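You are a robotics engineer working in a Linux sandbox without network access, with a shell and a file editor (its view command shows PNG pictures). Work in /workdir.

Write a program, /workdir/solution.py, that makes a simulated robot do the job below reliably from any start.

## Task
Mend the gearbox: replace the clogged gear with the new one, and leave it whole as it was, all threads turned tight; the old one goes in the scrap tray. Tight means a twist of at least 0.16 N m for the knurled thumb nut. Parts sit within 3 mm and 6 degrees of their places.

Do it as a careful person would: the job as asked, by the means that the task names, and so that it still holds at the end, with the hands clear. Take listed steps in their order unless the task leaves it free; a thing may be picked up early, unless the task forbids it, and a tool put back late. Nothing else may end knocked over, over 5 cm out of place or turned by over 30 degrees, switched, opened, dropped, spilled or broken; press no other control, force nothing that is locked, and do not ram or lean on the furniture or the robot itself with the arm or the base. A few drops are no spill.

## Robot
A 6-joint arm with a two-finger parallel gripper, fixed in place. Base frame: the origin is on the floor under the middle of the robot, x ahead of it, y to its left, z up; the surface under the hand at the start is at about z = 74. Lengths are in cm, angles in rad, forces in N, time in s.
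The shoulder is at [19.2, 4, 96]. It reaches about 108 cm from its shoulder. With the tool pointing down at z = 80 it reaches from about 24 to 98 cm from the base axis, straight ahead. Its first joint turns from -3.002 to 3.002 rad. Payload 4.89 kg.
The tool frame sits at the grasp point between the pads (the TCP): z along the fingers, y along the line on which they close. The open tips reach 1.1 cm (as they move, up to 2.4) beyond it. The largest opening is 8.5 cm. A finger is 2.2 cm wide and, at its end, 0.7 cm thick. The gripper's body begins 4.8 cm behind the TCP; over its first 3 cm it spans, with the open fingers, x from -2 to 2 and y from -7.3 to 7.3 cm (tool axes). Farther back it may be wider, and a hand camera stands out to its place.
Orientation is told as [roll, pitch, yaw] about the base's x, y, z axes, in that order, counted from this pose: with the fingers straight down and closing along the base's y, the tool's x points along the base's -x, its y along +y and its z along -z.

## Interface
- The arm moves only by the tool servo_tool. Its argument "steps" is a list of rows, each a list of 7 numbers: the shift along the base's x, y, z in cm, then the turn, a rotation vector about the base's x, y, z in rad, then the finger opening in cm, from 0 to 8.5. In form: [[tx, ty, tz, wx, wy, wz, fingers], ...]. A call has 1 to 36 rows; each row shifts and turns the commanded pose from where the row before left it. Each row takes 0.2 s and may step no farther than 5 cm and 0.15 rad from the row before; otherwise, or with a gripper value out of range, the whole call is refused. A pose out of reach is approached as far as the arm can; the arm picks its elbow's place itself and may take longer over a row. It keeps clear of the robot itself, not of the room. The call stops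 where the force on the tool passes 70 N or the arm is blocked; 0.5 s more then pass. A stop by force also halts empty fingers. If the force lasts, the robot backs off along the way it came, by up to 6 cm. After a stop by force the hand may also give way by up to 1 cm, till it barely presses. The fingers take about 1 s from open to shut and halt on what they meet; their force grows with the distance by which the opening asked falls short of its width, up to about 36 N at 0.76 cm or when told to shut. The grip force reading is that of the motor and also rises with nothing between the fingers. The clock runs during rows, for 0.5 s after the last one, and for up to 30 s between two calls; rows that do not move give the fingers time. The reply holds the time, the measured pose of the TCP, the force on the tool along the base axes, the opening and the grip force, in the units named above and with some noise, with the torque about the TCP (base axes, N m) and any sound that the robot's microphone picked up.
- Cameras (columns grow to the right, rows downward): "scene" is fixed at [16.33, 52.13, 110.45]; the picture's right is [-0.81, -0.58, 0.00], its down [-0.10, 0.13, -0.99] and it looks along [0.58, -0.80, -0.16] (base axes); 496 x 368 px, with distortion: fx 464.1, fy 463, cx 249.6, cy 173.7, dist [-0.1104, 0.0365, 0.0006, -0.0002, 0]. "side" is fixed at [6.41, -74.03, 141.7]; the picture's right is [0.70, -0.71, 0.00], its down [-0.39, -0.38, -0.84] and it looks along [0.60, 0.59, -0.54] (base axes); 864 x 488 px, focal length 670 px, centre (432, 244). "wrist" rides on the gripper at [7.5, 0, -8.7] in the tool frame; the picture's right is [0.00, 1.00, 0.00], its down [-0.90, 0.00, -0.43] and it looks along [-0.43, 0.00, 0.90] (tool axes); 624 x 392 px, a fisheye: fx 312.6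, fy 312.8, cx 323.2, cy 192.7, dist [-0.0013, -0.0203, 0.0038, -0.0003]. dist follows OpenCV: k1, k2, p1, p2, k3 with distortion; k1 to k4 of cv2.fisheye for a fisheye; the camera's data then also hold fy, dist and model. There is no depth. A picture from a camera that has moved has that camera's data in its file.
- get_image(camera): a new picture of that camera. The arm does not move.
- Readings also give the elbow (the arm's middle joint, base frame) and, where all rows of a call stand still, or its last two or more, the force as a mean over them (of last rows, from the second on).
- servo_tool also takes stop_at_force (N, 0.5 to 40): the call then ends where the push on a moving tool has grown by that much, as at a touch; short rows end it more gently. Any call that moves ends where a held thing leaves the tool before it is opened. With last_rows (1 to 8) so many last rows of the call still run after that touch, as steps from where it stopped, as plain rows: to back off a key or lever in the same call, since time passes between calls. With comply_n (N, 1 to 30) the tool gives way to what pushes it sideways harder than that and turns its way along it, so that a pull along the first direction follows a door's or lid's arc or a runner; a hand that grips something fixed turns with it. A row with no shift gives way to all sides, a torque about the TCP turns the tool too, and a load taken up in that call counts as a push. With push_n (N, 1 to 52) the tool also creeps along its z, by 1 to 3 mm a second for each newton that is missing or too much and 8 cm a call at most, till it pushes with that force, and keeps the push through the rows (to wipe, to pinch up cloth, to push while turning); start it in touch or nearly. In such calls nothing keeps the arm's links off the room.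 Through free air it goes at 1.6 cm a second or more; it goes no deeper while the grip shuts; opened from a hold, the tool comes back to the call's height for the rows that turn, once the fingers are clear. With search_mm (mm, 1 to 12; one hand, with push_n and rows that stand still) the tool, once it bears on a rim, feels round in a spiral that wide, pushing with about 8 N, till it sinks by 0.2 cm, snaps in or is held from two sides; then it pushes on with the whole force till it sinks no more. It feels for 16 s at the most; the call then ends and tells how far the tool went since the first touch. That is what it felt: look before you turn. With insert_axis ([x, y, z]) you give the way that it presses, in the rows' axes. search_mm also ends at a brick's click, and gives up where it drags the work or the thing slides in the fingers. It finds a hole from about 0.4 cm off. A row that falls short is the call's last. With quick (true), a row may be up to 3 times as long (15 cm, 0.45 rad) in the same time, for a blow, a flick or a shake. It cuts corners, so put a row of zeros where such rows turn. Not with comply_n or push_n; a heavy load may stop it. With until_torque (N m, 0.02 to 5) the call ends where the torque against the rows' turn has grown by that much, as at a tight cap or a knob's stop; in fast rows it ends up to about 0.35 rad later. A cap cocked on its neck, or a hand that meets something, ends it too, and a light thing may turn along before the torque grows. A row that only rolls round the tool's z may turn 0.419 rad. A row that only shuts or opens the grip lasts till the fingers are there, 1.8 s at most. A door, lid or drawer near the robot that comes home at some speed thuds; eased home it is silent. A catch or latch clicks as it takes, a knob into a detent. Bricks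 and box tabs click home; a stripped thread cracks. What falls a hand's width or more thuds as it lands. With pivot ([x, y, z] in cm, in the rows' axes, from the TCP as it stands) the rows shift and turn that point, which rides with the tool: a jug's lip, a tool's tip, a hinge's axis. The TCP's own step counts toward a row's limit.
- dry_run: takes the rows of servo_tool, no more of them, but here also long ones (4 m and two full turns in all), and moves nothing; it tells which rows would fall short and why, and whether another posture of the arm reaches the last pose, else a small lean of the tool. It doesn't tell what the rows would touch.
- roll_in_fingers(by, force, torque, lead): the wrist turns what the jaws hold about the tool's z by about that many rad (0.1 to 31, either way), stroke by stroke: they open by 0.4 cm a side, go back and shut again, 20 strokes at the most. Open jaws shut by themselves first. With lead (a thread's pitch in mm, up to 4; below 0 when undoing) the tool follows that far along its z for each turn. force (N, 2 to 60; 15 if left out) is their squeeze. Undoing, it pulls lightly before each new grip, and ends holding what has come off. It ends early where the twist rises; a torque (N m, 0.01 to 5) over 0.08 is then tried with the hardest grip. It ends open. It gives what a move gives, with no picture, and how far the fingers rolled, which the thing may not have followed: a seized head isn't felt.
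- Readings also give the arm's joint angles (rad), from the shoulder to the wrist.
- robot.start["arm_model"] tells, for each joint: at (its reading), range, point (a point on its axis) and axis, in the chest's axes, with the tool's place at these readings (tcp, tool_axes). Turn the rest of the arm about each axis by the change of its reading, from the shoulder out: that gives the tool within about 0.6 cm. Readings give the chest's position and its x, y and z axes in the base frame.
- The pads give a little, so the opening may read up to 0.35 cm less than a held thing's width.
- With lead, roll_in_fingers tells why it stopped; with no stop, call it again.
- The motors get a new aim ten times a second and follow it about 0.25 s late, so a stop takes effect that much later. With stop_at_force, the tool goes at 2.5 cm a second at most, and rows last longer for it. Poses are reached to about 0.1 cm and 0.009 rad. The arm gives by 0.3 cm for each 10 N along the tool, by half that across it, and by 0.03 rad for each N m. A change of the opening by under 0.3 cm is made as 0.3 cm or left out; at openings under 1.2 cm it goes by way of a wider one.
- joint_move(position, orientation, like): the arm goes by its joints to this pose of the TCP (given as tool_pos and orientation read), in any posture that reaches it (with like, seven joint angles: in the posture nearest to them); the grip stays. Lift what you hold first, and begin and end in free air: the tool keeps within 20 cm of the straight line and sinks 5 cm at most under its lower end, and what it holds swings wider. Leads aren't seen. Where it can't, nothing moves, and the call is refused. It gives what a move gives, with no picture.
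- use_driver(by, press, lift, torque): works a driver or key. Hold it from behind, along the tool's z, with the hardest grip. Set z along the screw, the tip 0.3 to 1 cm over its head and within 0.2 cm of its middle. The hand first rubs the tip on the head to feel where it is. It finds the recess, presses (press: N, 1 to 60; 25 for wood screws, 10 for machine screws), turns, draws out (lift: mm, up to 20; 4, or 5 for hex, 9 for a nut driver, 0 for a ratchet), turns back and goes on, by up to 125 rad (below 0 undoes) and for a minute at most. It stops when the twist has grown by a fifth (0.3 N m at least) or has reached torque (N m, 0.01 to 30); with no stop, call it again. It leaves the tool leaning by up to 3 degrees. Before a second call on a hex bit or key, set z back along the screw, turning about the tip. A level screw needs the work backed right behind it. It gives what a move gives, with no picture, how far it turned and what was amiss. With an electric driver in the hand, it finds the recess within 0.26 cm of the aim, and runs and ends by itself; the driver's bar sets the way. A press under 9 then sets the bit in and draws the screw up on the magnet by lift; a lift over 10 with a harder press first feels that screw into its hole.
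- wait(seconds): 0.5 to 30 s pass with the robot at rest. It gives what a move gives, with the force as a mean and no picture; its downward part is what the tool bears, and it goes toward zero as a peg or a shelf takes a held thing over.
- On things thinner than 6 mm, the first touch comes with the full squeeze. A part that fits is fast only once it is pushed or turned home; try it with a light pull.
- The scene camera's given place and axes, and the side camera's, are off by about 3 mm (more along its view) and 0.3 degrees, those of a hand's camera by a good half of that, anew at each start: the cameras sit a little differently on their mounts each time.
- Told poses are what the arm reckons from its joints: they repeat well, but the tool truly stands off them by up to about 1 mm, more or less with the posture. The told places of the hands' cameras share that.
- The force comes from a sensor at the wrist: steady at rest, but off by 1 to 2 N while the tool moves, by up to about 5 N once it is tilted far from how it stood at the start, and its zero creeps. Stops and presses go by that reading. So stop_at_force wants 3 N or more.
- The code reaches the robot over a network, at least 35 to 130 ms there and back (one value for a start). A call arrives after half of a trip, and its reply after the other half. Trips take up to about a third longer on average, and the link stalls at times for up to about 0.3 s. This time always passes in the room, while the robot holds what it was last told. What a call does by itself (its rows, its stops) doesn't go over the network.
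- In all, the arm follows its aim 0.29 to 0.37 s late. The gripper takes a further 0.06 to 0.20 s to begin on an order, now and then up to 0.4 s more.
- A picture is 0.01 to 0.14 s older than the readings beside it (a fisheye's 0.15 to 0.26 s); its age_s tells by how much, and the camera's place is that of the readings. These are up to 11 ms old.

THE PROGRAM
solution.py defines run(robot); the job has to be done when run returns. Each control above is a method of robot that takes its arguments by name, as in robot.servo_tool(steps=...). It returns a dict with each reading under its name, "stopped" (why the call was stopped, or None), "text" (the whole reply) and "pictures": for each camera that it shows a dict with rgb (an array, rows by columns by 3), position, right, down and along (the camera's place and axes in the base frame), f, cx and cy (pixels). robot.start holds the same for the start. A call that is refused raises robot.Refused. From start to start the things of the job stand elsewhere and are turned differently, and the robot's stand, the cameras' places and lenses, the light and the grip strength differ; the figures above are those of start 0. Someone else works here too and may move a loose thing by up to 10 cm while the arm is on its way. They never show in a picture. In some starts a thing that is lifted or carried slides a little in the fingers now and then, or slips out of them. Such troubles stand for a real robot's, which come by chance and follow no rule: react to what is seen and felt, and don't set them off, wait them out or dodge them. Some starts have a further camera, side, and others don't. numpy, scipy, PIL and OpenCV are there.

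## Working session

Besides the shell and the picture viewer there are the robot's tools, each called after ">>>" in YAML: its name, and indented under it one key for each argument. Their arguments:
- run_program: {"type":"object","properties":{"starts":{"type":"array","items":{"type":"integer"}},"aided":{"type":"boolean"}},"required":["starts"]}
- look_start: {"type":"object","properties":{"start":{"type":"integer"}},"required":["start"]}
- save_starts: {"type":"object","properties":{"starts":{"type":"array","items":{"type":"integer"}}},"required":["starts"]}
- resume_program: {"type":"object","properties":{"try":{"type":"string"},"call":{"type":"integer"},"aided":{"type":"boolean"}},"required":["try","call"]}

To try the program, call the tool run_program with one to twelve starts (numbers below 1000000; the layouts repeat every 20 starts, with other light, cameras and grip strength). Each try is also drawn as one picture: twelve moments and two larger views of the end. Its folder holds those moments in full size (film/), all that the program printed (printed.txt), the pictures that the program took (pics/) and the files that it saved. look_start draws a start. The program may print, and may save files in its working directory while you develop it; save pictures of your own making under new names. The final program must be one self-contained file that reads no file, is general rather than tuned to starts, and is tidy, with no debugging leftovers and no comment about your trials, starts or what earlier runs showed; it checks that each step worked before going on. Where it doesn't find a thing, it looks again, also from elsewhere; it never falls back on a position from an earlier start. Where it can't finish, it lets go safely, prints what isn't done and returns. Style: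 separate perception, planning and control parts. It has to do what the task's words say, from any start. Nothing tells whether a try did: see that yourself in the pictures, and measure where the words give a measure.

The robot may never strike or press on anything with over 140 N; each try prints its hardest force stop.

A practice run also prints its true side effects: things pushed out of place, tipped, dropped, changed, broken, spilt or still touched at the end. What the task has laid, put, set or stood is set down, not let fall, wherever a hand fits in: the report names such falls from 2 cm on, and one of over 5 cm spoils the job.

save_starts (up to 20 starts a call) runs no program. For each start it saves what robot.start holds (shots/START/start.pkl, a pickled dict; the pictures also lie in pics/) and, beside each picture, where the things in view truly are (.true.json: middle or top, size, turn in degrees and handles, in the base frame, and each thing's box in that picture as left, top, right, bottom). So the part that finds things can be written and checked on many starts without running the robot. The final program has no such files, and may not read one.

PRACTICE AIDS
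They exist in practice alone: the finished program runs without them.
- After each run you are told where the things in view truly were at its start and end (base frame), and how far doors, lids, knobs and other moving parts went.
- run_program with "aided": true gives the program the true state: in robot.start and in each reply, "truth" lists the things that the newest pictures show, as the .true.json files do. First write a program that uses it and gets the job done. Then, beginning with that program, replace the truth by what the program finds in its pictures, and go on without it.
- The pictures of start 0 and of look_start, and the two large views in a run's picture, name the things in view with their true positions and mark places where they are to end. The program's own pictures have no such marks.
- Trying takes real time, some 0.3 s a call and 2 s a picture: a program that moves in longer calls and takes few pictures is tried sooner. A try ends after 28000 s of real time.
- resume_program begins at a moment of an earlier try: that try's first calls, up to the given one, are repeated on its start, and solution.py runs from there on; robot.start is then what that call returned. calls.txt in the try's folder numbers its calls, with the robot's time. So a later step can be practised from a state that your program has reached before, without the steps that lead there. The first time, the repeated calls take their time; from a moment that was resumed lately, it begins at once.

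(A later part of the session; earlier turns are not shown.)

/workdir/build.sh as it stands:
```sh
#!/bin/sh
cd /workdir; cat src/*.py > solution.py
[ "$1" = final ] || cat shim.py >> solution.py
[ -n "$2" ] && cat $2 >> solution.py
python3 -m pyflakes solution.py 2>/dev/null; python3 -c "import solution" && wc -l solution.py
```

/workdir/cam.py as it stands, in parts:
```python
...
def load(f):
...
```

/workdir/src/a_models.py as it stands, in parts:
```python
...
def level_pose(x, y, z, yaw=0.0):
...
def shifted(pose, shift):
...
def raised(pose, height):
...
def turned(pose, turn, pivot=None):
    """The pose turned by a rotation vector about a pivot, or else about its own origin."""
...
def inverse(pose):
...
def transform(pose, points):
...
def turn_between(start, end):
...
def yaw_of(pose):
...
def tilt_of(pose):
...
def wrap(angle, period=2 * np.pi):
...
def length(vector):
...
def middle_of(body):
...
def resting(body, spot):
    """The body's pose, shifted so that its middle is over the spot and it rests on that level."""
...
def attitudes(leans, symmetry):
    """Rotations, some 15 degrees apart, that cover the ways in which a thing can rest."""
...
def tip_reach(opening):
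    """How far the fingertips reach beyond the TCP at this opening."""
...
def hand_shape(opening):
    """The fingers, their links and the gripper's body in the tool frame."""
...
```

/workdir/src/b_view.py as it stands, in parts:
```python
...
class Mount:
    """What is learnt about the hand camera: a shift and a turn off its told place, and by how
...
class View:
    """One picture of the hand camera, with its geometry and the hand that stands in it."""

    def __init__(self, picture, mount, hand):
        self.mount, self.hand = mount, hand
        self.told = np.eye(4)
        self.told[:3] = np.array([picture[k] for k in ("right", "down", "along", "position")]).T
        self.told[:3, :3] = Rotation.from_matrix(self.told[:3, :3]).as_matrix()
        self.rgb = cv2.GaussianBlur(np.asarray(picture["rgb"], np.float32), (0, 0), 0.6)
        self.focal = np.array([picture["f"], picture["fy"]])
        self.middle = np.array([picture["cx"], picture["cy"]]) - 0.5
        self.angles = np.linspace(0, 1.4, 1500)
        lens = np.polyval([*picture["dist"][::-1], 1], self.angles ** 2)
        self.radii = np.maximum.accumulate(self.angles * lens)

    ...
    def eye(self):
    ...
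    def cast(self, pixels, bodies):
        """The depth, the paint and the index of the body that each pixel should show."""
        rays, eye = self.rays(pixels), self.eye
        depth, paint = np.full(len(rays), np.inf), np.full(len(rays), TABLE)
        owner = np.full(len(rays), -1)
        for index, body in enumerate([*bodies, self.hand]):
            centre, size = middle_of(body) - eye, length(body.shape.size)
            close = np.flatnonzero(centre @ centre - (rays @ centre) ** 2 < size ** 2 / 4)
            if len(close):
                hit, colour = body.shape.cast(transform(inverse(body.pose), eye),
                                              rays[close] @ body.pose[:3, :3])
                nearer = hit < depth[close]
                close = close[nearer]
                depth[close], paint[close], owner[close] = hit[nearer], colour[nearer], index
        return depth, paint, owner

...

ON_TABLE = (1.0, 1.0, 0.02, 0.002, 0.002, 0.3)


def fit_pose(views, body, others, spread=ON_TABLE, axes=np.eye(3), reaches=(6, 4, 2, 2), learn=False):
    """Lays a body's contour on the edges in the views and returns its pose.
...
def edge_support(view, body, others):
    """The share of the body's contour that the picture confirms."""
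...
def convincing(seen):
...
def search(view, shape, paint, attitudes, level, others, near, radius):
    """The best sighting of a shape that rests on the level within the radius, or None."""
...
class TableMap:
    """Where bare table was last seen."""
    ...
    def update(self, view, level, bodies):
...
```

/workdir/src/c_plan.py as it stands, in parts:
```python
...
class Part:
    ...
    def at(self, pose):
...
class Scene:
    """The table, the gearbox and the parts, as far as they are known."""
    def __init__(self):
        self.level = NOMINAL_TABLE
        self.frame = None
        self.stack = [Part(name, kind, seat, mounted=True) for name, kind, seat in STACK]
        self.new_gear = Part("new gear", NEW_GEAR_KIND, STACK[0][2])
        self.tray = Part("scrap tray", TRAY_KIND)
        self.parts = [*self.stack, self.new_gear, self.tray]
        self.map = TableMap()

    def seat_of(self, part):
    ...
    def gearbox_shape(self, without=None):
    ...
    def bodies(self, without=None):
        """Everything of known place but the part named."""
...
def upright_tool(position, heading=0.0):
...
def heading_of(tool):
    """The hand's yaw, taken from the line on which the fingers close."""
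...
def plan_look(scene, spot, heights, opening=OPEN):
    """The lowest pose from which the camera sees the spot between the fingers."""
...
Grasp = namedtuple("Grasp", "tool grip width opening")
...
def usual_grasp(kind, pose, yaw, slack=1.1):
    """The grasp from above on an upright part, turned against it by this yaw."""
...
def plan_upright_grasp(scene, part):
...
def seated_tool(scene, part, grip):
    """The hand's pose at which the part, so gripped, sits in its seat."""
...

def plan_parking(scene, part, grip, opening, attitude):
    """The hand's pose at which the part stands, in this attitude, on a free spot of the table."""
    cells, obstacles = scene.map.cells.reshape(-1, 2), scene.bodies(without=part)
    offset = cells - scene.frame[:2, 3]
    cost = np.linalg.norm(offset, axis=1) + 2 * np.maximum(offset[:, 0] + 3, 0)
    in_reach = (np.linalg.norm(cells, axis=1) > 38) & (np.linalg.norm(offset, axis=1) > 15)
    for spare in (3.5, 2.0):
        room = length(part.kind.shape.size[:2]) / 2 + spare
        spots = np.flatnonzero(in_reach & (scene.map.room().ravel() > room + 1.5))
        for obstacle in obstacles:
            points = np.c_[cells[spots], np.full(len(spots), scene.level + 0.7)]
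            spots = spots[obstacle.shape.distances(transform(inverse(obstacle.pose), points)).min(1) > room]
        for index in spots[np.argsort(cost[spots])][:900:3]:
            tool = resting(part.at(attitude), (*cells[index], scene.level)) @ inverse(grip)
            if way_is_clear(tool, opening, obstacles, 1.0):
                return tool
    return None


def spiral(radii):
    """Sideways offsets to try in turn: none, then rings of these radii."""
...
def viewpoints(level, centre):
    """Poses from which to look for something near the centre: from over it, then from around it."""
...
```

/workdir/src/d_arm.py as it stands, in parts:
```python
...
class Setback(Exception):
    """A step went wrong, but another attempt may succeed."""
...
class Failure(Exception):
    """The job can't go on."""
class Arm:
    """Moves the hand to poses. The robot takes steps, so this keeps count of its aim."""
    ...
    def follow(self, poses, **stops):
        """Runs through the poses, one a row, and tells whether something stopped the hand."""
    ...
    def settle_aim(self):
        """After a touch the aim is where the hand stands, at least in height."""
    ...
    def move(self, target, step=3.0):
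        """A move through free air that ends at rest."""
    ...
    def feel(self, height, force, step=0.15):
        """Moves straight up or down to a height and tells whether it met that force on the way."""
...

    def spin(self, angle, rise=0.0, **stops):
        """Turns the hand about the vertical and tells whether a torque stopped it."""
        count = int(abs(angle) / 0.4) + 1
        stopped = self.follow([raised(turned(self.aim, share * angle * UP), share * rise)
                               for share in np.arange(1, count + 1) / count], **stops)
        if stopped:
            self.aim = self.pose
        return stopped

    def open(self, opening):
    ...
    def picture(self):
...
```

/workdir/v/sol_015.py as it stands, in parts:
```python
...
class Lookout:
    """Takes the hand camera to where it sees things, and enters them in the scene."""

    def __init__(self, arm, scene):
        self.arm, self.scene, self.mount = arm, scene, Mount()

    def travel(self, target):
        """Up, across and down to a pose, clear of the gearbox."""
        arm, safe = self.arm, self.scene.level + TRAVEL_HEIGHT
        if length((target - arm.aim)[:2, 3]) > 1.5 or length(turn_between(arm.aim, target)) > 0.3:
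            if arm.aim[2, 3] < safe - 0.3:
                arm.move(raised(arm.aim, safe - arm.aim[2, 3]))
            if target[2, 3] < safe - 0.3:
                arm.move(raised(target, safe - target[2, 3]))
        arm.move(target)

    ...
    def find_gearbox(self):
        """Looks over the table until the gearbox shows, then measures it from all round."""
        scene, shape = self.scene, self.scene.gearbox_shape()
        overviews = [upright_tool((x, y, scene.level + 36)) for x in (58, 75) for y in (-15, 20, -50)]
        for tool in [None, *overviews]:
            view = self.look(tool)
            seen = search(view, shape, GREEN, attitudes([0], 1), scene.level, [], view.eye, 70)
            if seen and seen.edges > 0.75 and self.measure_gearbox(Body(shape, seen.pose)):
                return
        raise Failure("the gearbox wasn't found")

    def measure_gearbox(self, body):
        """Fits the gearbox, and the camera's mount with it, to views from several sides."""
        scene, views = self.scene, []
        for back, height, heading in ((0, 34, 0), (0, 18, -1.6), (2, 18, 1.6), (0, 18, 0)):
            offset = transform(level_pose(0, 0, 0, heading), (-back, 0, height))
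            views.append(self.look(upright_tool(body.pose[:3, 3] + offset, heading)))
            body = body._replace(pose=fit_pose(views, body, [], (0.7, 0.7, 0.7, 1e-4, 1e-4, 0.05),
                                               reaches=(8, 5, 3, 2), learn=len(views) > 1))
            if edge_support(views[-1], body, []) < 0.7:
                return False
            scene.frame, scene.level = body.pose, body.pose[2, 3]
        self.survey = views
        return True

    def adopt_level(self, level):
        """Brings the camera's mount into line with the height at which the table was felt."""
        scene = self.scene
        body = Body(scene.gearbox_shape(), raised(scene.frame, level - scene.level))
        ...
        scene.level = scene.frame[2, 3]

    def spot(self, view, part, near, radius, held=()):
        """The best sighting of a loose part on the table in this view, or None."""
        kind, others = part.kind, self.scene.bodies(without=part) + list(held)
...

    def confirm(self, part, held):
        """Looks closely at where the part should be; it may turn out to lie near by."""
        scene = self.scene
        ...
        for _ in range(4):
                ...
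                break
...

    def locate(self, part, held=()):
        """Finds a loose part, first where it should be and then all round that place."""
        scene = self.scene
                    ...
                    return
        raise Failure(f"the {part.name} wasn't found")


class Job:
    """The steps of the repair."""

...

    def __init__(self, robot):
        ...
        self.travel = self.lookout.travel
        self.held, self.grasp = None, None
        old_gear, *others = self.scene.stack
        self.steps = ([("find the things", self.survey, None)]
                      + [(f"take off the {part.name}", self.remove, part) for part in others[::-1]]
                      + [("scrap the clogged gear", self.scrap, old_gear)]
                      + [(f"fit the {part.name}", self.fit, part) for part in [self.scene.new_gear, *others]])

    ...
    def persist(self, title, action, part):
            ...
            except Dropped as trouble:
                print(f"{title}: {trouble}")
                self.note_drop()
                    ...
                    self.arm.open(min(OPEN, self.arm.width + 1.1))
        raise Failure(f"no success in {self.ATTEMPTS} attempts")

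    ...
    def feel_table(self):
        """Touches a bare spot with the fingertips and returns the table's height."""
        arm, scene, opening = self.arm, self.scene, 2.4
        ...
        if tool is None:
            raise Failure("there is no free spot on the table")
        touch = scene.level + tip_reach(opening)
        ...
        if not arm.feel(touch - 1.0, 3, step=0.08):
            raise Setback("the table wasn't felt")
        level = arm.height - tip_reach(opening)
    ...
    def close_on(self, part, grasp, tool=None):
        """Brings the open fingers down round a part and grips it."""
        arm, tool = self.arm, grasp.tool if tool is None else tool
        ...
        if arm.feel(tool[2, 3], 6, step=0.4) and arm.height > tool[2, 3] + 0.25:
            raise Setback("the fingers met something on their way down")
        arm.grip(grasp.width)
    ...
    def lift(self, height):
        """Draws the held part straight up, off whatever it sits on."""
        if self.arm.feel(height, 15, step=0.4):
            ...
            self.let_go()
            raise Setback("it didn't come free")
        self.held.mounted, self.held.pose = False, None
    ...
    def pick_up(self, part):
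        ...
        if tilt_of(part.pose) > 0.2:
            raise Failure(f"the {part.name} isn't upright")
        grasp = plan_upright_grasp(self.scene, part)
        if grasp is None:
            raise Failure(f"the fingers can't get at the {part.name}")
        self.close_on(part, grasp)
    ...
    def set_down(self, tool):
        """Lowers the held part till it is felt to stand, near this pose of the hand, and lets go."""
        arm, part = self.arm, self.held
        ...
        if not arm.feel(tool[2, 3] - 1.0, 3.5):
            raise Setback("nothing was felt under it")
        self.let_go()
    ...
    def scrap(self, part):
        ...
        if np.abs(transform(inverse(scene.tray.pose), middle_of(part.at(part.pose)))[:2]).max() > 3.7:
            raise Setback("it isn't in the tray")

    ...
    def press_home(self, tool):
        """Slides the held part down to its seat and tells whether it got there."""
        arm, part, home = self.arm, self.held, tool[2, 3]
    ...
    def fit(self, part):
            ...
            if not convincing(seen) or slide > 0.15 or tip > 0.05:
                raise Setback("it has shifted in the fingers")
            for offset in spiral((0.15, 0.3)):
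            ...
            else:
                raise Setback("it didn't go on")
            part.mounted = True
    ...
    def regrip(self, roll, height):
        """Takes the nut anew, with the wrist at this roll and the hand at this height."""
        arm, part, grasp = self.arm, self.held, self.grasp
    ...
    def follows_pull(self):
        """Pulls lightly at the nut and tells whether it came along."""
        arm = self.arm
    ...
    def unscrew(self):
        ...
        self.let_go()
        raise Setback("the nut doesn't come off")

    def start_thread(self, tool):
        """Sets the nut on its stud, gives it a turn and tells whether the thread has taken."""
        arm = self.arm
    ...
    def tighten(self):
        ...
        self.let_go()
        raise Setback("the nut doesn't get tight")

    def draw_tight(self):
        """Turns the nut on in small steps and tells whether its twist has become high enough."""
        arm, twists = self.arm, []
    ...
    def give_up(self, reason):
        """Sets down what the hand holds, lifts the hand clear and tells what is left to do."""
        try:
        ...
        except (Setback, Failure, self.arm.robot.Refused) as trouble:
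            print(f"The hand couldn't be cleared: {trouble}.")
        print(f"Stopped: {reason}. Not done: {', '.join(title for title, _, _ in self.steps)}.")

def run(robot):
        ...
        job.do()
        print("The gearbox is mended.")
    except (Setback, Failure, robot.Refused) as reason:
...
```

View /workdir/v/a.png

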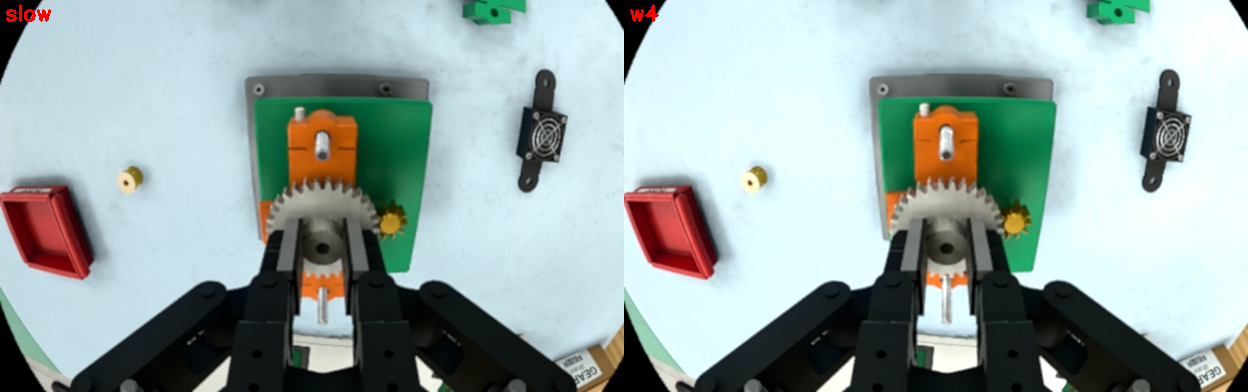

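```bash
cd /workdir && python3 - <<'EOF'
import re
def sub(f,a,b,n=1):
    s=open(f).read(); assert s.count(a)>=1,(f,a); open(f,'w').write(s.replace(a,b) if n==0 else s.replace(a,b,n))
b='src/b_view.py'
sub(b,'''    def __init__(self, picture, mount, hand):
        self.mount, self.hand = mount, hand
''','''    def __init__(self, picture, mount, hand, carried=()):
        self.mount, self.hand, self.carried = mount, hand, carried
''')
sub(b,"enumerate([*bodies, self.hand])","enumerate([*bodies, self.hand, *self.carried])")
sub(b,'''ON_TABLE = (1.0, 1.0, 0.02, 0.002, 0.002, 0.3)
''','''# How far a thing may be shifted along and turned about x, y and z from where it is expected.
ON_TABLE = (1.0, 1.0, 0.02, 0.002, 0.002, 0.3)
ON_STUDS = (0.05, 0.05, 0.3, 0.01, 0.01, 0.01)
IN_FINGERS = (0.3, 0.03, 0.1, 0.003, 0.05, 0.01)
''')
c='src/c_plan.py'
sub(c,'''        self.map = TableMap()
''','''        self.held, self.grasp = None, None
        self.map = TableMap()
''')
sub(c,'''def plan_parking(scene, part, grip, opening, attitude):
    """The hand's pose at which the part stands, in this attitude, on a free spot of the table."""
    cells, obstacles = scene.map.cells.reshape(-1, 2), scene.bodies(without=part)
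    offset = cells - scene.frame[:2, 3]
    cost = np.linalg.norm(offset, axis=1) + 2 * np.maximum(offset[:, 0] + 3, 0)
''','''def plan_parking(scene, part, grip, opening, attitude, near=None):
    """The hand's pose at which the part stands, in this attitude, on a free spot of the table."""
    cells, obstacles = scene.map.cells.reshape(-1, 2), scene.bodies(without=part)
    offset = cells - scene.frame[:2, 3]
    cost = np.linalg.norm(offset, axis=1) + 2 * np.maximum(offset[:, 0] + 3, 0)
    if near is not None:
        cost = np.linalg.norm(cells - near[:2], axis=1)
''')
sub(c,"for spare in (3.5, 2.0):","for spare in (4.5, 3.0, 2.0) if near is None else (2.0,):")
EOF
cat > src/e_job.py <<'EOF'


class Lookout:
    """Takes the hand camera to where it sees things, and enters them in the scene."""

    def __init__(self, arm, scene):
        self.arm, self.scene, self.mount = arm, scene, Mount()
        self.survey = []

    def travel(self, target):
        """Up, across and down to a pose, clear of the gearbox."""
        arm, safe = self.arm, self.scene.level + TRAVEL_HEIGHT
        if length((target - arm.aim)[:2, 3]) > 1.5 or length(turn_between(arm.aim, target)) > 0.3:
            if arm.aim[2, 3] < safe - 0.3:
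                arm.move(raised(arm.aim, safe - arm.aim[2, 3]))
            if target[2, 3] < safe - 0.3:
                arm.move(raised(target, safe - target[2, 3]))
        arm.move(target)

    def look(self, tool=None):
        """A view from this pose, or else from where the hand is."""
        arm, scene = self.arm, self.scene
        if tool is not None:
            self.travel(tool)
        hand = Body(hand_shape(round(arm.width, 1)), arm.pose)
        carried = [scene.held.at(arm.pose @ scene.grasp.grip)] if scene.held else []
        view = View(arm.picture(), self.mount, hand, carried)
        scene.map.update(view, scene.level, scene.bodies())
        return view

    def find_gearbox(self):
        """Looks over the table until the gearbox shows, then measures it from all round."""
        scene, shape = self.scene, self.scene.gearbox_shape()
        overviews = [upright_tool((x, y, scene.level + 36)) for x in (58, 75) for y in (-15, 20, -50)]
        for tool in [None, *overviews]:
            view = self.look(tool)
            seen = search(view, shape, GREEN, attitudes([0], 1), scene.level, [], view.eye, 70)
            if seen and seen.edges > 0.75 and self.measure_gearbox(Body(shape, seen.pose)):
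                return
        raise Failure("the gearbox wasn't found")

    def measure_gearbox(self, body):
        """Fits the gearbox, and the camera's mount with it, to views from several sides."""
        scene, views = self.scene, []
        for back, height, heading in ((0, 34, 0), (0, 18, -1.6), (2, 18, 1.6), (0, 18, 0)):
            offset = transform(level_pose(0, 0, 0, heading), (-back, 0, height))
            views.append(self.look(upright_tool(body.pose[:3, 3] + offset, heading)))
            body = body._replace(pose=fit_pose(views, body, [], (0.7, 0.7, 0.7, 1e-4, 1e-4, 0.05),
                                               reaches=(8, 5, 3, 2), learn=len(views) > 1))
            if edge_support(views[-1], body, []) < 0.7:
                return False
            scene.frame, scene.level = body.pose, body.pose[2, 3]
        self.survey = views
        return True

    def adopt_level(self, level):
        """Brings the camera's mount into line with the height at which the table was felt."""
        scene = self.scene
        body = Body(scene.gearbox_shape(), raised(scene.frame, level - scene.level))
        scene.frame = fit_pose(self.survey, body, [], (0.3, 0.3, 0.01, 1e-4, 1e-4, 0.02), learn=True)
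        scene.level = scene.frame[2, 3]

    def on_seat(self, view, part, rises):
        """The best sighting of a part on its studs or shaft, about one of these heights over its seat."""
        seat, others = self.scene.seat_of(part), self.scene.bodies(without=part)
        return max((sighting(view, part.at(raised(seat, rise)), others, spread=ON_STUDS) for rise in rises),
                   key=lambda seen: seen.edges)

    def in_fingers(self):
        """A sighting of the held part, with its pose in the tool frame."""
        view = self.look()
        (expected,), view.carried = view.carried, ()
        tool = view.hand.pose
        seen = sighting(view, expected, self.scene.bodies(), spread=IN_FINGERS, axes=tool[:3, :3])
        return seen._replace(pose=inverse(tool) @ seen.pose)

    def spot(self, view, part, near, radius):
        """The best sighting of a loose part on the table in this view, or None."""
        kind = part.kind
        return search(view, kind.shape, kind.paint, attitudes(kind.leans, kind.symmetry),
                      self.scene.level, self.scene.bodies(without=part), near, radius)

    def confirm(self, part):
        """Looks closely at where the part should be; it may turn out to lie near by."""
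        scene = self.scene
        heights = (TRAVEL_HEIGHT,) if part is scene.tray else (7, 10, 13)
        for _ in range(4):
            middle = middle_of(part.at(part.pose))
            view = self.look(plan_look(scene, middle, heights, self.arm.opening))
            seen = sighting(view, part.at(part.pose), scene.bodies(without=part))
            if seen.edges < 0.85 or not convincing(seen):
                rival = self.spot(view, part, middle, 14)
                if rival and (not convincing(seen) or rival.edges > seen.edges + 0.08):
                    seen = rival
            if not convincing(seen):
                break
            part.pose = seen.pose
            if length(middle_of(part.at(seen.pose)) - middle) < 1.2:
                return True
        part.pose = None
        return False

    def locate(self, part):
        """Finds a loose part, first where it should be and then all round that place."""
        scene = self.scene
        if part.pose is not None:
            part.last_place = part.pose[:3, 3]
            if self.confirm(part):
                return
        for tool in viewpoints(scene.level, part.last_place):
            seen = self.spot(self.look(tool), part, part.last_place, 45)
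            if seen:
                part.pose = seen.pose
                if self.confirm(part):
                    return
        raise Failure(f"the {part.name} wasn't found")


class Job:
    """The steps of the repair."""

    ATTEMPTS, STROKE_RISE, TIGHT = 6, 0.09, 0.22

    def __init__(self, robot):
        self.arm, self.scene = Arm(robot), Scene()
        self.lookout = Lookout(self.arm, self.scene)
        self.travel = self.lookout.travel
        old_gear, *others = self.scene.stack
        self.steps = ([("find the things", self.survey, None)]
                      + [(f"take off the {part.name}", self.remove, part) for part in others[::-1]]
                      + [("scrap the clogged gear", self.scrap, old_gear)]
                      + [(f"fit the {part.name}", self.fit, part) for part in [self.scene.new_gear, *others]])

    def do(self):
        while self.steps:
            title, action, part = self.steps[0]
            self.persist(title, action, part)
            self.steps.pop(0)
        self.withdraw()

    def persist(self, title, action, part):
        for _ in range(self.ATTEMPTS):
            try:
                return action(part)
            except Dropped as trouble:
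                print(f"{title}: {trouble}")
                self.note_drop()
            except Setback as trouble:
                print(f"{title}: {trouble}")
                if self.scene.held is None:
                    self.arm.open(min(OPEN, self.arm.width + 1.1))
        raise Failure(f"no success in {self.ATTEMPTS} attempts")

    def note_drop(self):
        part = self.scene.held
        part.mounted, part.pose, part.last_place = False, None, self.arm.pose[:3, 3]
        self.let_go()

    def withdraw(self):
        self.travel(raised(self.arm.aim, max(0, self.scene.level + 28 - self.arm.height)))

    # ---- finding the things

    def survey(self, _):
        scene, lookout = self.scene, self.lookout
        lookout.find_gearbox()
        for part in (scene.tray, scene.new_gear):
            part.last_place = scene.frame[:3, 3]
            for view in lookout.survey[::-1]:
                seen = part.pose is None and lookout.spot(view, part, part.last_place, 45)
                if seen:
                    part.pose = seen.pose
        lookout.adopt_level(self.feel_table())
        for part in (scene.tray, scene.new_gear):
            if part.pose is None:
                lookout.locate(part)

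    def feel_table(self):
        """Touches a bare spot with the fingertips and returns the table's height."""
        arm, scene, opening = self.arm, self.scene, 2.4
        nut = scene.stack[-1]
        tool = plan_parking(scene, nut, usual_grasp(nut.kind, np.eye(4), 0).grip, opening, np.eye(4))
        if tool is None:
            raise Failure("there is no free spot on the table")
        touch = scene.level + tip_reach(opening)
        arm.opening = opening
        self.travel(raised(tool, touch + 1.0 - tool[2, 3]))
        if not arm.feel(touch - 1.0, 3, step=0.08):
            raise Setback("the table wasn't felt")
        level = arm.height - tip_reach(opening)
        arm.move(raised(arm.aim, 2))
        return level

    # ---- taking and setting down

    def close_on(self, part, grasp):
        """Brings the open fingers down round a part and grips it."""
        arm, scene, tool = self.arm, self.scene, grasp.tool
        above = raised(tool, max(2.5, min(5.0, arm.height - tool[2, 3])))
        if part.mounted:
            above = raised(tool, scene.level + TRAVEL_HEIGHT - 1 - tool[2, 3])
        arm.opening = grasp.opening
        self.travel(above)
        if abs(arm.width - grasp.opening) > 0.35:
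            arm.follow([arm.aim] * 5)
        if arm.feel(tool[2, 3], 6, step=0.4) and arm.height > tool[2, 3] + 0.25:
            raise Setback("the fingers met something on their way down")
        arm.grip(grasp.width)
        scene.held, scene.grasp = part, grasp

    def put_back(self, reason):
        self.arm.feel(self.scene.grasp.tool[2, 3], 4)
        self.let_go()
        raise Setback(reason)

    def lift(self, height):
        """Draws the held part straight up, off whatever it sits on."""
        if self.arm.feel(height, 15, step=0.4):
            self.put_back("it didn't come free")

    def let_go(self):
        self.scene.held = None
        self.arm.open(self.scene.grasp.opening)

    def separate(self, part):
        """Lifts a mounted part a little and checks that those under it stay where they are."""
        scene, rise = self.scene, 1.1
        self.lift(self.arm.aim[2, 3] + rise)
        part.mounted = False
        view = self.lookout.look()
        for under in [other for other in scene.parts if other.mounted][-2:]:
            seen = self.lookout.on_seat(view, under, (0, rise))
            if convincing(seen) and (seen.pose - scene.seat_of(under))[2, 3] > 0.6 * rise:
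                part.mounted = True
                self.put_back(f"the {under.name} came up with it")

    def take_off(self, part):
        scene, kind = self.scene, part.kind
        self.close_on(part, usual_grasp(kind, scene.seat_of(part), kind.seat_yaw))
        if kind is NUT_KIND:
            self.unscrew()
        else:
            self.separate(part)
        part.mounted = True
        self.lift(scene.level + kind.entry + kind.height + 0.6)
        part.mounted = False

    def pick_up(self, part):
        self.arm.opening = OPEN
        self.lookout.locate(part)
        if tilt_of(part.pose) > 0.2:
            raise Failure(f"the {part.name} isn't upright")
        grasp = plan_upright_grasp(self.scene, part)
        if grasp is None:
            raise Failure(f"the fingers can't get at the {part.name}")
        self.close_on(part, grasp)
        self.lift(self.arm.height + 1.0)
        part.pose = None

    def set_down(self, tool):
        """Lowers the held part till it is felt to stand, near this pose of the hand, and lets go."""
        arm, part = self.arm, self.scene.held
        self.travel(raised(tool, 1.4))
        if not arm.feel(tool[2, 3] - 1.0, 3.5):
            raise Setback("nothing was felt under it")
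        self.let_go()
        part.pose = tool @ self.scene.grasp.grip

    def park(self):
        """Stands the held part on a spot of the table that has just been seen to be free."""
        scene, part, grasp = self.scene, self.scene.held, self.scene.grasp
        attitude = level_pose(0, 0, 0, yaw_of(grasp.tool @ grasp.grip) - heading_of(grasp.tool))
        spot = None
        for _ in range(4):
            tool = plan_parking(scene, part, grasp.grip, grasp.opening, attitude, spot)
            if tool is None:
                break
            seen_spot, spot = spot, middle_of(part.at(tool @ grasp.grip))
            if seen_spot is not None and length(spot - seen_spot) < 4:
                return self.set_down(tool)
            self.lookout.look(raised(tool, scene.level + TRAVEL_HEIGHT - tool[2, 3]))
        raise Failure("there is no free spot on the table")

    def remove(self, part):
        if part.mounted:
            self.take_off(part)
        if self.scene.held:
            self.park()
        self.arm.opening = OPEN
        self.lookout.locate(part)

    def scrap(self, part):
        scene = self.scene
        if part.mounted:
            self.take_off(part)
        elif not scene.held:
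            self.pick_up(part)
        self.lookout.locate(scene.tray)
        grasp, heading = scene.grasp, wrap(yaw_of(scene.tray.pose), np.pi)
        pose = turned(grasp.tool @ grasp.grip, (heading - heading_of(grasp.tool)) * UP)
        pose = resting(part.at(pose), transform(scene.tray.pose, (0, 0, TRAY_FLOOR)))
        self.set_down(pose @ inverse(grasp.grip))
        self.lookout.locate(scene.tray)
        if np.abs(transform(inverse(scene.tray.pose), middle_of(part.at(part.pose)))[:2]).max() > 3.7:
            raise Setback("it isn't in the tray")

    # ---- building up

    def check_grip(self):
        part, grip = self.scene.held, self.scene.grasp.grip
        seen = self.lookout.in_fingers()
        slide = length(middle_of(part.at(seen.pose)) - middle_of(part.at(grip)))
        if not convincing(seen) or slide > 0.25 or length(turn_between(grip, seen.pose)) > 0.06:
            raise Setback("it has shifted in the fingers")

    def press_home(self, tool):
        """Slides the held part down to its seat and tells whether it got there."""
        arm, part, home = self.arm, self.scene.held, tool[2, 3]
        entry = home + part.kind.entry - part.seat[2, 3]
        twists = [0.05, -0.1, 0.15, -0.125, 0.05] if part.kind is WHEEL_KIND else [0, 0]
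        for attempt, twist in enumerate(twists + [None]):
            if not arm.feel(home - 0.6, 4 + min(2 * attempt, 6) * (twist == 0)):
                return False
            if arm.height < home + 0.22:
                return True
            if arm.height > entry - 0.45 or twist is None:
                return False
            if twist:
                arm.move(turned(raised(arm.aim, 0.35), twist * UP))
        return False

    def fit(self, part):
        arm, scene, kind = self.arm, self.scene, part.kind
        if not part.mounted:
            if scene.held:
                self.park()
            self.pick_up(part)
            tool = seated_tool(scene, part, scene.grasp.grip)
            clear = kind.entry - part.seat[2, 3] + 0.5
            self.travel(raised(tool, clear + 0.7))
            self.check_grip()
            for offset in spiral((0.15, 0.3)):
                arm.move(shifted(raised(tool, clear), offset))
                if (self.start_thread if kind is NUT_KIND else self.press_home)(shifted(tool, offset)):
                    break
                arm.feel(tool[2, 3] + clear, 15, step=0.4)
            else:
                raise Setback("it didn't go on")
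            part.mounted = True
        elif kind is NUT_KIND:
            self.close_on(part, usual_grasp(kind, scene.seat_of(part), 0))
        if kind is NUT_KIND:
            self.tighten()
        self.let_go()
        self.check_seat(part)

    def check_seat(self, part):
        arm, scene = self.arm, self.scene
        arm.move(raised(arm.aim, scene.level + TRAVEL_HEIGHT - arm.aim[2, 3]))
        self.lookout.on_seat(self.lookout.look(), part, (0, 0.7))

    # ---- the threads

    def regrip(self, roll, height):
        """Takes the nut anew, with the wrist at this roll and the hand at this height."""
        arm, part = self.arm, self.scene.held
        self.let_go()
        arm.spin(arm.roll - roll, np.array([*self.scene.seat_of(part)[:2, 3], height]) - arm.aim[:3, 3])
        arm.grip(self.scene.grasp.width)
        self.scene.held = part

    def follows_pull(self):
        """Pulls lightly at the nut and tells whether it came along."""
        arm = self.arm
        arm.settle_aim()
        before = arm.height
        arm.follow([raised(arm.aim, 0.15), raised(arm.aim, 0.3), raised(arm.aim, 0.3)])
        if arm.height > before + 0.15:
            return True
        arm.follow([raised(arm.aim, -0.3)])
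        return False

    def unscrew(self):
        arm, seated = self.arm, self.scene.grasp.tool[2, 3]
        for stroke in range(14):
            self.regrip(arm.ROLL_LIMIT, seated + self.STROKE_RISE * min(stroke, 6))
            arm.spin(arm.roll + arm.ROLL_LIMIT, self.STROKE_RISE * UP)
            if self.follows_pull():
                return
        self.let_go()
        raise Setback("the nut doesn't come off")

    def start_thread(self, tool):
        """Sets the nut on its stud, gives it a turn and tells whether the thread has taken."""
        arm = self.arm
        arm.spin(arm.roll + arm.ROLL_LIMIT)
        if not arm.feel(tool[2, 3] - 0.2, 4, step=0.1) or arm.height > tool[2, 3] + 1.2:
            return False
        arm.follow([raised(arm.aim, -0.12)])
        arm.spin(arm.roll - arm.ROLL_LIMIT, -self.STROKE_RISE * UP)
        return not self.follows_pull()

    def tighten(self):
        arm = self.arm
        seated = self.scene.seat_of(self.scene.held)[2, 3] + NUT_KIND.height
        for stroke in range(1, 14):
            self.regrip(-arm.ROLL_LIMIT, seated + self.STROKE_RISE * max(6 - stroke, 0))
            stopped = arm.spin(arm.roll - arm.ROLL_LIMIT, -self.STROKE_RISE * UP, until_torque=0.12)
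            if stopped and self.draw_tight():
                return
        self.let_go()
        raise Setback("the nut doesn't get tight")

    def draw_tight(self):
        """Turns the nut on in small steps and tells whether its twist has become high enough."""
        arm, twists = self.arm, []
        while arm.roll < arm.ROLL_LIMIT and len(twists) < 10:
            arm.spin(-0.15)
            twists.append(arm.twist)
            if len(twists) >= 2 and min(twists[-2:]) >= self.TIGHT:
                return True
            if len(twists) >= 5 and max(twists) < 0.11:
                return False
        return len(twists) == 10 and np.mean(twists[-5:]) > 0.17

    def give_up(self, reason):
        """Sets down what the hand holds, lifts the hand clear and tells what is left to do."""
        try:
            if self.scene.held and not self.scene.held.mounted:
                self.park()
            self.arm.open(min(OPEN, self.arm.width + 1.1))
            self.withdraw()
        except (Setback, Failure, self.arm.robot.Refused) as trouble:
            print(f"The hand couldn't be cleared: {trouble}.")
        print(f"Stopped: {reason}. Not done: {', '.join(title for title, _, _ in self.steps)}.")


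def run(robot):
    job = Job(robot)
    try:
        job.do()
        print("The gearbox is mended.")
    except (Setback, Failure, robot.Refused) as reason:
        job.give_up(reason)
EOF
python3 - <<'EOF'
def sub(f,a,b,n=1):
    s=open(f).read(); assert s.count(a)>=1,(f,a); open(f,'w').write(s.replace(a,b) if n==0 else s.replace(a,b,n))
d='/workdir/src/d_arm.py'
sub(d,"def spin(self, angle, rise=0.0, **stops):","def spin(self, angle, shift=0 * UP, **stops):")
sub(d,"[raised(turned(self.aim, share * angle * UP), share * rise)","[shifted(turned(self.aim, share * angle * UP), share * shift)")
EOF
cat > shim.py <<'EOF'


# ---- dev shim
import pickle, functools, time as _time, traceback
np.set_printoptions(precision=3,suppress=True,linewidth=170)
_J={}
def _d(T): return f'{T[:3,3]} yaw {yaw_of(T):.3f} tilt {tilt_of(T):.3f}'
def _t(): return f"[{_J['job'].arm.reading['time']:.1f}]"
def _truth(name):
    key={'large gear':'reduction','fan bracket':'fan','first thumb nut':'nut','second thumb nut':'nut'}.get(name,name)
    return [(t.get('centre',t.get('top')),t.get('yaw'),t.get('tilt')) for t in _J.get('truth',[]) if key in t['name']]
def _wrap(cls,name,after=None,before=None):
    f=getattr(cls,name)
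    @functools.wraps(f)
    def g(self,*a,**k):
        if before: before(self,*a,**k)
        r=f(self,*a,**k)
        if after: after(self,r,*a,**k)
        return r
    setattr(cls,name,g)
def _state(j):
    s=j.scene
    return dict(time=j.arm.reading['time'],width=j.arm.width,tool=j.arm.pose,aim=j.arm.aim,opening=j.arm.opening,held_width=j.arm.held_width,mount=j.lookout.mount.error.copy(),frame=s.frame,level=s.level,truth=_J.get('truth',[]),
        held=s.held and s.held.name,grasp=s.grasp and tuple(s.grasp),bare=np.packbits(s.map.bare),parts={q.name:{k:v for k,v in vars(q).items() if k not in('kind','name','seat')} for q in s.parts},
        step=j.steps[0][0] if j.steps else 'end',left=len(j.steps),caller=[f.name for f in traceback.extract_stack()[-7:-2]])
def _restore(j,st):
    s=j.scene; j.arm.aim,j.arm.opening,j.arm.held_width=st['aim'],st['opening'],st['held_width']; j.lookout.mount.error=st['mount']; s.frame,s.level=st['frame'],st['level']
    s.map.bare=np.unpackbits(st['bare'])[:s.map.bare.size].reshape(s.map.bare.shape).astype(bool)
    for q in s.parts:
        vars(q).update(st['parts'][q.name])
        if q.name==st['held']: s.held=q
    s.grasp=st['grasp'] and Grasp(*st['grasp']); del j.steps[:len(j.steps)-st['left']]
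def _picture(self):
    r=self.robot.get_image(camera='wrist'); _J['truth']=r.get('truth',[]); p=r['pictures']['wrist']; _J['n']=_J.get('n',0)+1
    st=_state(_J['job']); st['time']=r.get('time',st['time'])
    pickle.dump((p,st),open(f"p{_J['n']:03d}.pkl",'wb')); return p
Arm.picture=_picture
def _init(s,r,*a):
    _J.update(job=s)
    if 'RESUME' in globals(): _restore(s,RESUME)
    def logged(title,f):
        def g(part):
            _J['s']=_J.get('s',0)+1; pickle.dump((None,_state(s)),open(f"s{_J['s']:02d}.pkl",'wb')); print(_t(),f"== s{_J['s']:02d}",title); return f(part)
        return g
    s.steps=[(t,logged(t,f),p) for t,f,p in s.steps][:globals().get('MAX_STEPS',99)]
_wrap(Job,'__init__',after=_init)
_wrap(Lookout,'measure_gearbox',after=lambda s,r,b:print(_t(),'gearbox',r,_d(s.scene.frame) if r else '',s.mount.error))
_wrap(Lookout,'adopt_level',after=lambda s,r,l:print(_t(),'felt',round(l,3),_d(s.scene.frame),s.mount.error))
_sg=sighting
def sighting(view,body,others,**k):
    r=_sg(view,body,others,**k); c=traceback.extract_stack()[-2].name
    if c in('confirm','in_fingers'): print(f"   p{_J['n']} {c}: d {middle_of(Body(body.shape,r.pose))-middle_of(body)} w {turn_between(body.pose,r.pose)} e {r.edges:.2f} c {r.colour:.2f}")
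    return r
_wrap(Lookout,'on_seat',after=lambda s,r,v,p,*a:print(f"   p{_J['n']} on_seat {p.name}: d {(r.pose-s.scene.seat_of(p))[:3,3]} w {turn_between(s.scene.seat_of(p),r.pose)} e {r.edges:.2f} c {r.colour:.2f}",_truth(p.name)))
_wrap(Lookout,'spot',after=lambda s,r,v,p,*a:print(f"   p{_J['n']} spot {p.name}:",r and f'{_d(r.pose)} e {r.edges:.2f} c {r.colour:.2f}'))
_wrap(Lookout,'locate',after=lambda s,r,p,*a:print(_t(),'located',p.name,middle_of(p.at(p.pose)),f'yaw {yaw_of(p.pose):.3f} tilt {tilt_of(p.pose):.2f}',_truth(p.name)))
_wrap(Lookout,'in_fingers',after=lambda s,r:print('   in hand, expected',middle_of(s.scene.held.at(s.arm.pose@s.scene.grasp.grip)),_truth(s.scene.held.name)))
_wrap(Arm,'grip',after=lambda s,r,w:traceback.extract_stack()[-3].name!='regrip' and print(_t(),'grip',s.width,s.reading['gripper_force'],'miss',(s.pose-s.aim)[:3,3]))
_wrap(Arm,'feel',after=lambda s,r,h,f,**k:r and print(_t(),f'  touch({f}) at',s.reading['tool_pos'],'left',round(s.height-h,2),s.reading['contact_force']))
_wrap(Arm,'spin',after=lambda s,r,a,*x,**k:(r or abs(a+.15)<1e-9) and print('   twist',s.twist,'stop' if r else '',round(s.roll,2)))
_wrap(Job,'follows_pull',after=lambda s,r:(r or traceback.extract_stack()[-3].name!='unscrew') and print(_t(),'  pull',r,s.arm.height,s.arm.reading['contact_force']))
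_wrap(Job,'note_drop',before=lambda s:print(_t(),'DROP at',s.arm.reading['tool_pos'],s.arm.reading['text'][:300]))
EOF
cat > resume.py <<'EOF'
"""python3 resume.py RUN STATE [extra code] -> builds solution.py resuming from that state; prints the call number"""
import sys,pickle,base64,zlib,re,subprocess
run,name=sys.argv[1:3]
st=pickle.load(open(f'{run}/{name}.pkl','rb'))[1]
calls=[(int(l.split()[0]),float(l.split()[1]),l.split()[3]) for l in open(f'{run}/calls.txt') if re.match(r'\d+ [\d.]+ s',l)]
n=min(calls,key=lambda c:abs(c[1]-st['time']))
open('/tmp/extra.py','w').write(f"import base64,zlib\nRESUME=pickle.loads(zlib.decompress(base64.b64decode({base64.b64encode(zlib.compress(pickle.dumps(st)))!r})))\n"+(sys.argv[3] if len(sys.argv)>3 else '')+'\n')
subprocess.run(['./build.sh','dev','/tmp/extra.py'])
print('state time',st['time'],st['step'],'-> call',n)
EOF
./build.sh
```

```text
1490 solution.py
```

>>> run_program:
  starts: [0,1]
  aided: true

```text
start 0: the program ran to its end; ended at 400 s after 207 calls; force stops 0; side effects: none; picture: runs/018_start0/film.png
truly, at the start (base frame, cm): new gear middle [63.8, -30.4, 74.7], turned 106.0 degrees; filament guide middle [63.0, -15.7, 80.7], turned -90.0 degrees; large reduction gear middle [63.0, -15.0, 82.4], turned -90.0 degrees; gear cover middle [63.0, -15.0, 82.6], turned -90.0 degrees; bracket fan middle [63.0, -15.0, 84.4], turned -90.0 degrees; knurled thumb nut middle [58.8, -15.0, 85.2], turned -90.0 degrees; knurled thumb nut middle [67.2, -15.0, 85.2], turned -90.0 degrees; clogged gear middle [63.0, -15.0, 80.5], turned -90.0 degrees; scrap tray top [69.0, -45.0, 74.4], turned -90.0 degrees
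truly, at the end (base frame, cm): new gear middle [63.8, -30.4, 74.7], turned 106.0 degrees; filament guide middle [47.0, 3.0, 74.9], turned -90.0 degrees; large reduction gear middle [42.0, -22.0, 74.9], turned -90.0 degrees; gear cover middle [52.5, -35.5, 75.1], turned -90.0 degrees; bracket fan middle [60.0, 3.5, 74.7], turned -90.0 degrees; knurled thumb nut middle [48.1, -15.0, 75.2], turned -99.0 degrees; knurled thumb nut middle [51.0, -24.0, 75.2], turned -102.0 degrees; clogged gear middle [63.0, -15.0, 80.5], turned -90.0 degrees; scrap tray top [69.0, -45.0, 74.4], turned -90.0 degrees
. 0. 0.] e 0.00 c 0.00 [([63.0, -15.0, 82.4], -90.0, 0)]
   p11 on_seat gear cover: d [ 0.07   0.021 -0.073] w [-0.     0.002  0.001] e 0.87 c 0.96 [([63.0, -15.0, 82.6], -90.0, 0)]
[288.5]   touch(3.5) at [60.03, 3.52, 76.47] left 0.98 [-0.2, -0.8, 0.5]
   p13 confirm: d [ 0.032  0.023 -0.012] w [ 0.     0.    -0.007] e 0.97 c 0.91
[291.2] located fan bracket [60.032  3.523 74.653] yaw -0.007 tilt 0.00 [([60.0, 3.5, 74.7], -90.0, 0)]
[291.2] == s05 take off the gear cover
[302.7] grip 5.41 34.7 miss [-0.011  0.033 -0.02 ]
   p14 on_seat filament guide: d [-0.013  0.014  0.079] w [0.    0.004 0.003] e 0.91 c 0.70 [([63.0, -15.7, 80.7], -90.0, 0)]
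   p14 on_seat large gear: d [0. 0. 0.] w [0. 0. 0.] e 0.00 c 0.00 [([63.0, -14.9, 82.4], -90.0, 0)]
[316.8]   touch(3.5) at [52.54, -35.48, 77.36] left 0.97 [-0.6, -0.3, 0.1]
   p16 confirm: d [ 0.088  0.04  -0.004] w [ 0.     0.    -0.002] e 0.99 c 0.99
[319.5] located gear cover [ 52.588 -35.46   75.046] yaw -0.002 tilt 0.00 [([52.5, -35.5, 75.1], -90.0, 0)]
[319.5] == s06 take off the large gear
[330.8] grip 1.79 35.7 miss [-0.019 -0.022  0.05 ]
   p17 on_seat clogged gear: d [0. 0. 0.] w [0. 0. 0.] e 0.00 c 0.00 [([63.0, -15.0, 80.5], -90.0, 0)]
   p17 on_seat filament guide: d [-0.043  0.011  1.156] w [0.004 0.016 0.005] e 0.88 c 0.96 [([63.0, -15.7, 81.8], -90.0, 0)]
take off the large gear: the filament guide came up with it
[336.7] == s07 take off the large gear
[343.2] grip 1.79 36.0 miss [0.046 0.015 0.03 ]
   p18 on_seat clogged gear: d [0. 0. 0.] w [0. 0. 0.] e 0.00 c 0.00 [([63.0, -15.0, 80.5], -90.0, 0)]
   p18 on_seat filament guide: d [-0.008 -0.009  0.111] w [-0.     0.021  0.004] e 0.88 c 0.96 [([63.0, -15.8, 80.7], -90.0, 0)]
[355.8]   touch(3.5) at [42.04, -21.98, 77.26] left 1.07 [-0.3, -1.0, 0.2]
   p20 confirm: d [ 0.105 -0.    -0.003] w [-0. -0.  0.] e 0.86 c 0.95
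[358.4] located large gear [ 42.105 -22.     74.861] yaw 0.000 tilt 0.00 [([42.0, -22.0, 74.9], -90.0, 0)]
[358.4] == s08 take off the filament guide
[371.0] grip 2.8 36.2 miss [-0.    -0.034  0.06 ]
   p21 on_seat clogged gear: d [0. 0. 0.] w [0. 0. 0.] e 0.00 c 0.83 [([63.0, -15.0, 80.5], -90.0, 0)]
[394.5]   touch(3.5) at [49.39, 3.72, 77.05] left 1.06 [0.1, -0.4, 0.6]
Stopped: there is no free spot on the table. Not done: take off the filament guide, scrap the clogged gear, fit the new gear, fit the filament guide, fit the large gear, fit the gear cover, fit the fan bracket, fit the first thumb nut, fit the second thumb nut.

start 1: the program ran to its end; ended at 421 s after 204 calls; force stops 0; side effects: ex guide is still touched; picture: runs/018_start1/film.png
truly, at the start (base frame, cm): new gear middle [66.8, -17.1, 74.7], turned -135.0 degrees; filament guide middle [58.0, -10.7, 80.7], turned -90.0 degrees; large reduction gear middle [58.0, -10.0, 82.4], turned -90.0 degrees; gear cover middle [58.0, -10.0, 82.6], turned -90.0 degrees; bracket fan middle [58.0, -10.0, 84.4], turned -90.0 degrees; knurled thumb nut middle [53.8, -10.0, 85.2], turned -90.0 degrees; knurled thumb nut middle [62.2, -10.0, 85.2], turned -90.0 degrees; scrap tray top [64.0, -40.0, 74.4], turned -90.0 degrees
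truly, at the end (base frame, cm): new gear middle [66.8, -17.1, 74.7], turned -135.0 degrees; filament guide middle [52.0, 18.1, 89.4], turned -90.0 degrees; large reduction gear middle [43.6, -26.5, 74.9], turned -90.0 degrees; gear cover middle [40.5, -2.4, 75.1], turned -90.0 degrees; bracket fan middle [41.6, -16.0, 74.7], turned -90.0 degrees; knurled thumb nut middle [52.6, -24.0, 75.2], turned -101.0 degrees; knurled thumb nut middle [54.1, 4.6, 75.2], turned -105.0 degrees; clogged gear middle [58.0, -10.0, 80.5], turned -90.0 degrees; scrap tray top [64.0, -40.0, 74.4], turned -90.0 degrees; leaflet middle [81.6, -6.4, 87.3], turned -86.0 degrees
 spot first thumb nut: [54.028  4.536 74.003] yaw -0.000 tilt 0.000 e 0.76 c 0.76
[300.2] located first thumb nut [54.027  4.536 75.238] yaw -0.000 tilt 0.00 [([52.6, -24.0, 75.2], -101.0, 0), ([54.1, 4.6, 75.2], -105.0, 0)]
[300.2] == s04 take off the fan bracket
[311.1] grip 4.0 33.6 miss [ 0.032 -0.008  0.05 ]
   p14 on_seat large gear: d [0. 0. 0.] w [0. 0. 0.] e 0.00 c 0.00 [([58.0, -9.9, 82.4], -90.0, 0)]
   p14 on_seat gear cover: d [ 0.047  0.025 -0.044] w [ 0.     0.004 -0.001] e 0.89 c 0.87 [([58.0, -9.9, 82.6], -90.0, 0)]
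[324.1]   touch(3.5) at [41.53, -16.06, 76.55] left 1.05 [-0.7, 0.3, 0.6]
   p16 confirm: d [ 0.042 -0.031 -0.015] w [ 0.     0.    -0.004] e 0.96 c 0.93
[327.0] located fan bracket [ 41.542 -16.031  74.66 ] yaw -0.004 tilt 0.00 [([41.6, -16.0, 74.7], -90.0, 0)]
[327.0] == s05 take off the gear cover
[339.2] grip 5.4 33.6 miss [ 0.052 -0.013 -0.   ]
   p17 on_seat filament guide: d [ 0.016 -0.001 -0.015] w [ 0.    -0.003  0.001] e 0.91 c 0.61 [([58.0, -10.7, 80.7], -90.0, 0)]
   p17 on_seat large gear: d [0. 0. 0.] w [0. 0. 0.] e 0.00 c 0.00 [([58.0, -9.9, 82.4], -90.0, 0)]
[353.3]   touch(3.5) at [40.47, -2.48, 77.36] left 0.96 [-0.5, 0.7, 0.4]
   p19 confirm: d [-0.04   0.038 -0.007] w [ 0.     0.001 -0.003] e 0.98 c 0.99
[356.2] located gear cover [40.46  -2.462 75.053] yaw -0.003 tilt 0.00 [([40.5, -2.4, 75.1], -90.0, 0)]
[356.2] == s06 take off the large gear
[368.0] grip 1.81 33.9 miss [-0.007 -0.012  0.07 ]
   p20 on_seat clogged gear: d [0. 0. 0.] w [0. 0. 0.] e 0.00 c 0.00 []
   p20 on_seat filament guide: d [-0.009 -0.003  0.052] w [ 0.     0.013 -0.003] e 0.91 c 0.95 [([58.0, -10.7, 80.7], -90.0, 0)]
[381.4]   touch(3.5) at [43.54, -26.55, 77.27] left 1.07 [-0.9, 0.5, -0.1]
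   p22 confirm: d [ 0.116 -0.048 -0.004] w [-0. -0.  0.] e 0.84 c 0.94
   p22 spot large gear: [ 43.617 -26.549  73.996] yaw 0.000 tilt 0.000 e 0.84 c 0.94
[384.1] located large gear [ 43.616 -26.548  74.871] yaw 0.000 tilt 0.00 [([43.6, -26.5, 74.9], -90.0, 0)]
[384.1] == s07 take off the filament guide
[397.5] grip 2.81 33.4 miss [ 0.013  0.022 -0.09 ]
   p23 on_seat clogged gear: d [0. 0. 0.] w [0. 0. 0.] e 0.00 c 0.85 []
The hand couldn't be cleared: there is no free spot on the table.
Stopped: there is no free spot on the table. Not done: take off the filament guide, scrap the clogged gear, fit the new gear, fit the filament guide, fit the large gear, fit the gear cover, fit the fan bracket, fit the first thumb nut, fit the second thumb nut.
```

```bash
cd /workdir; ls runs | tail -3
```

```text
017_start0
018_start0
018_start1
```

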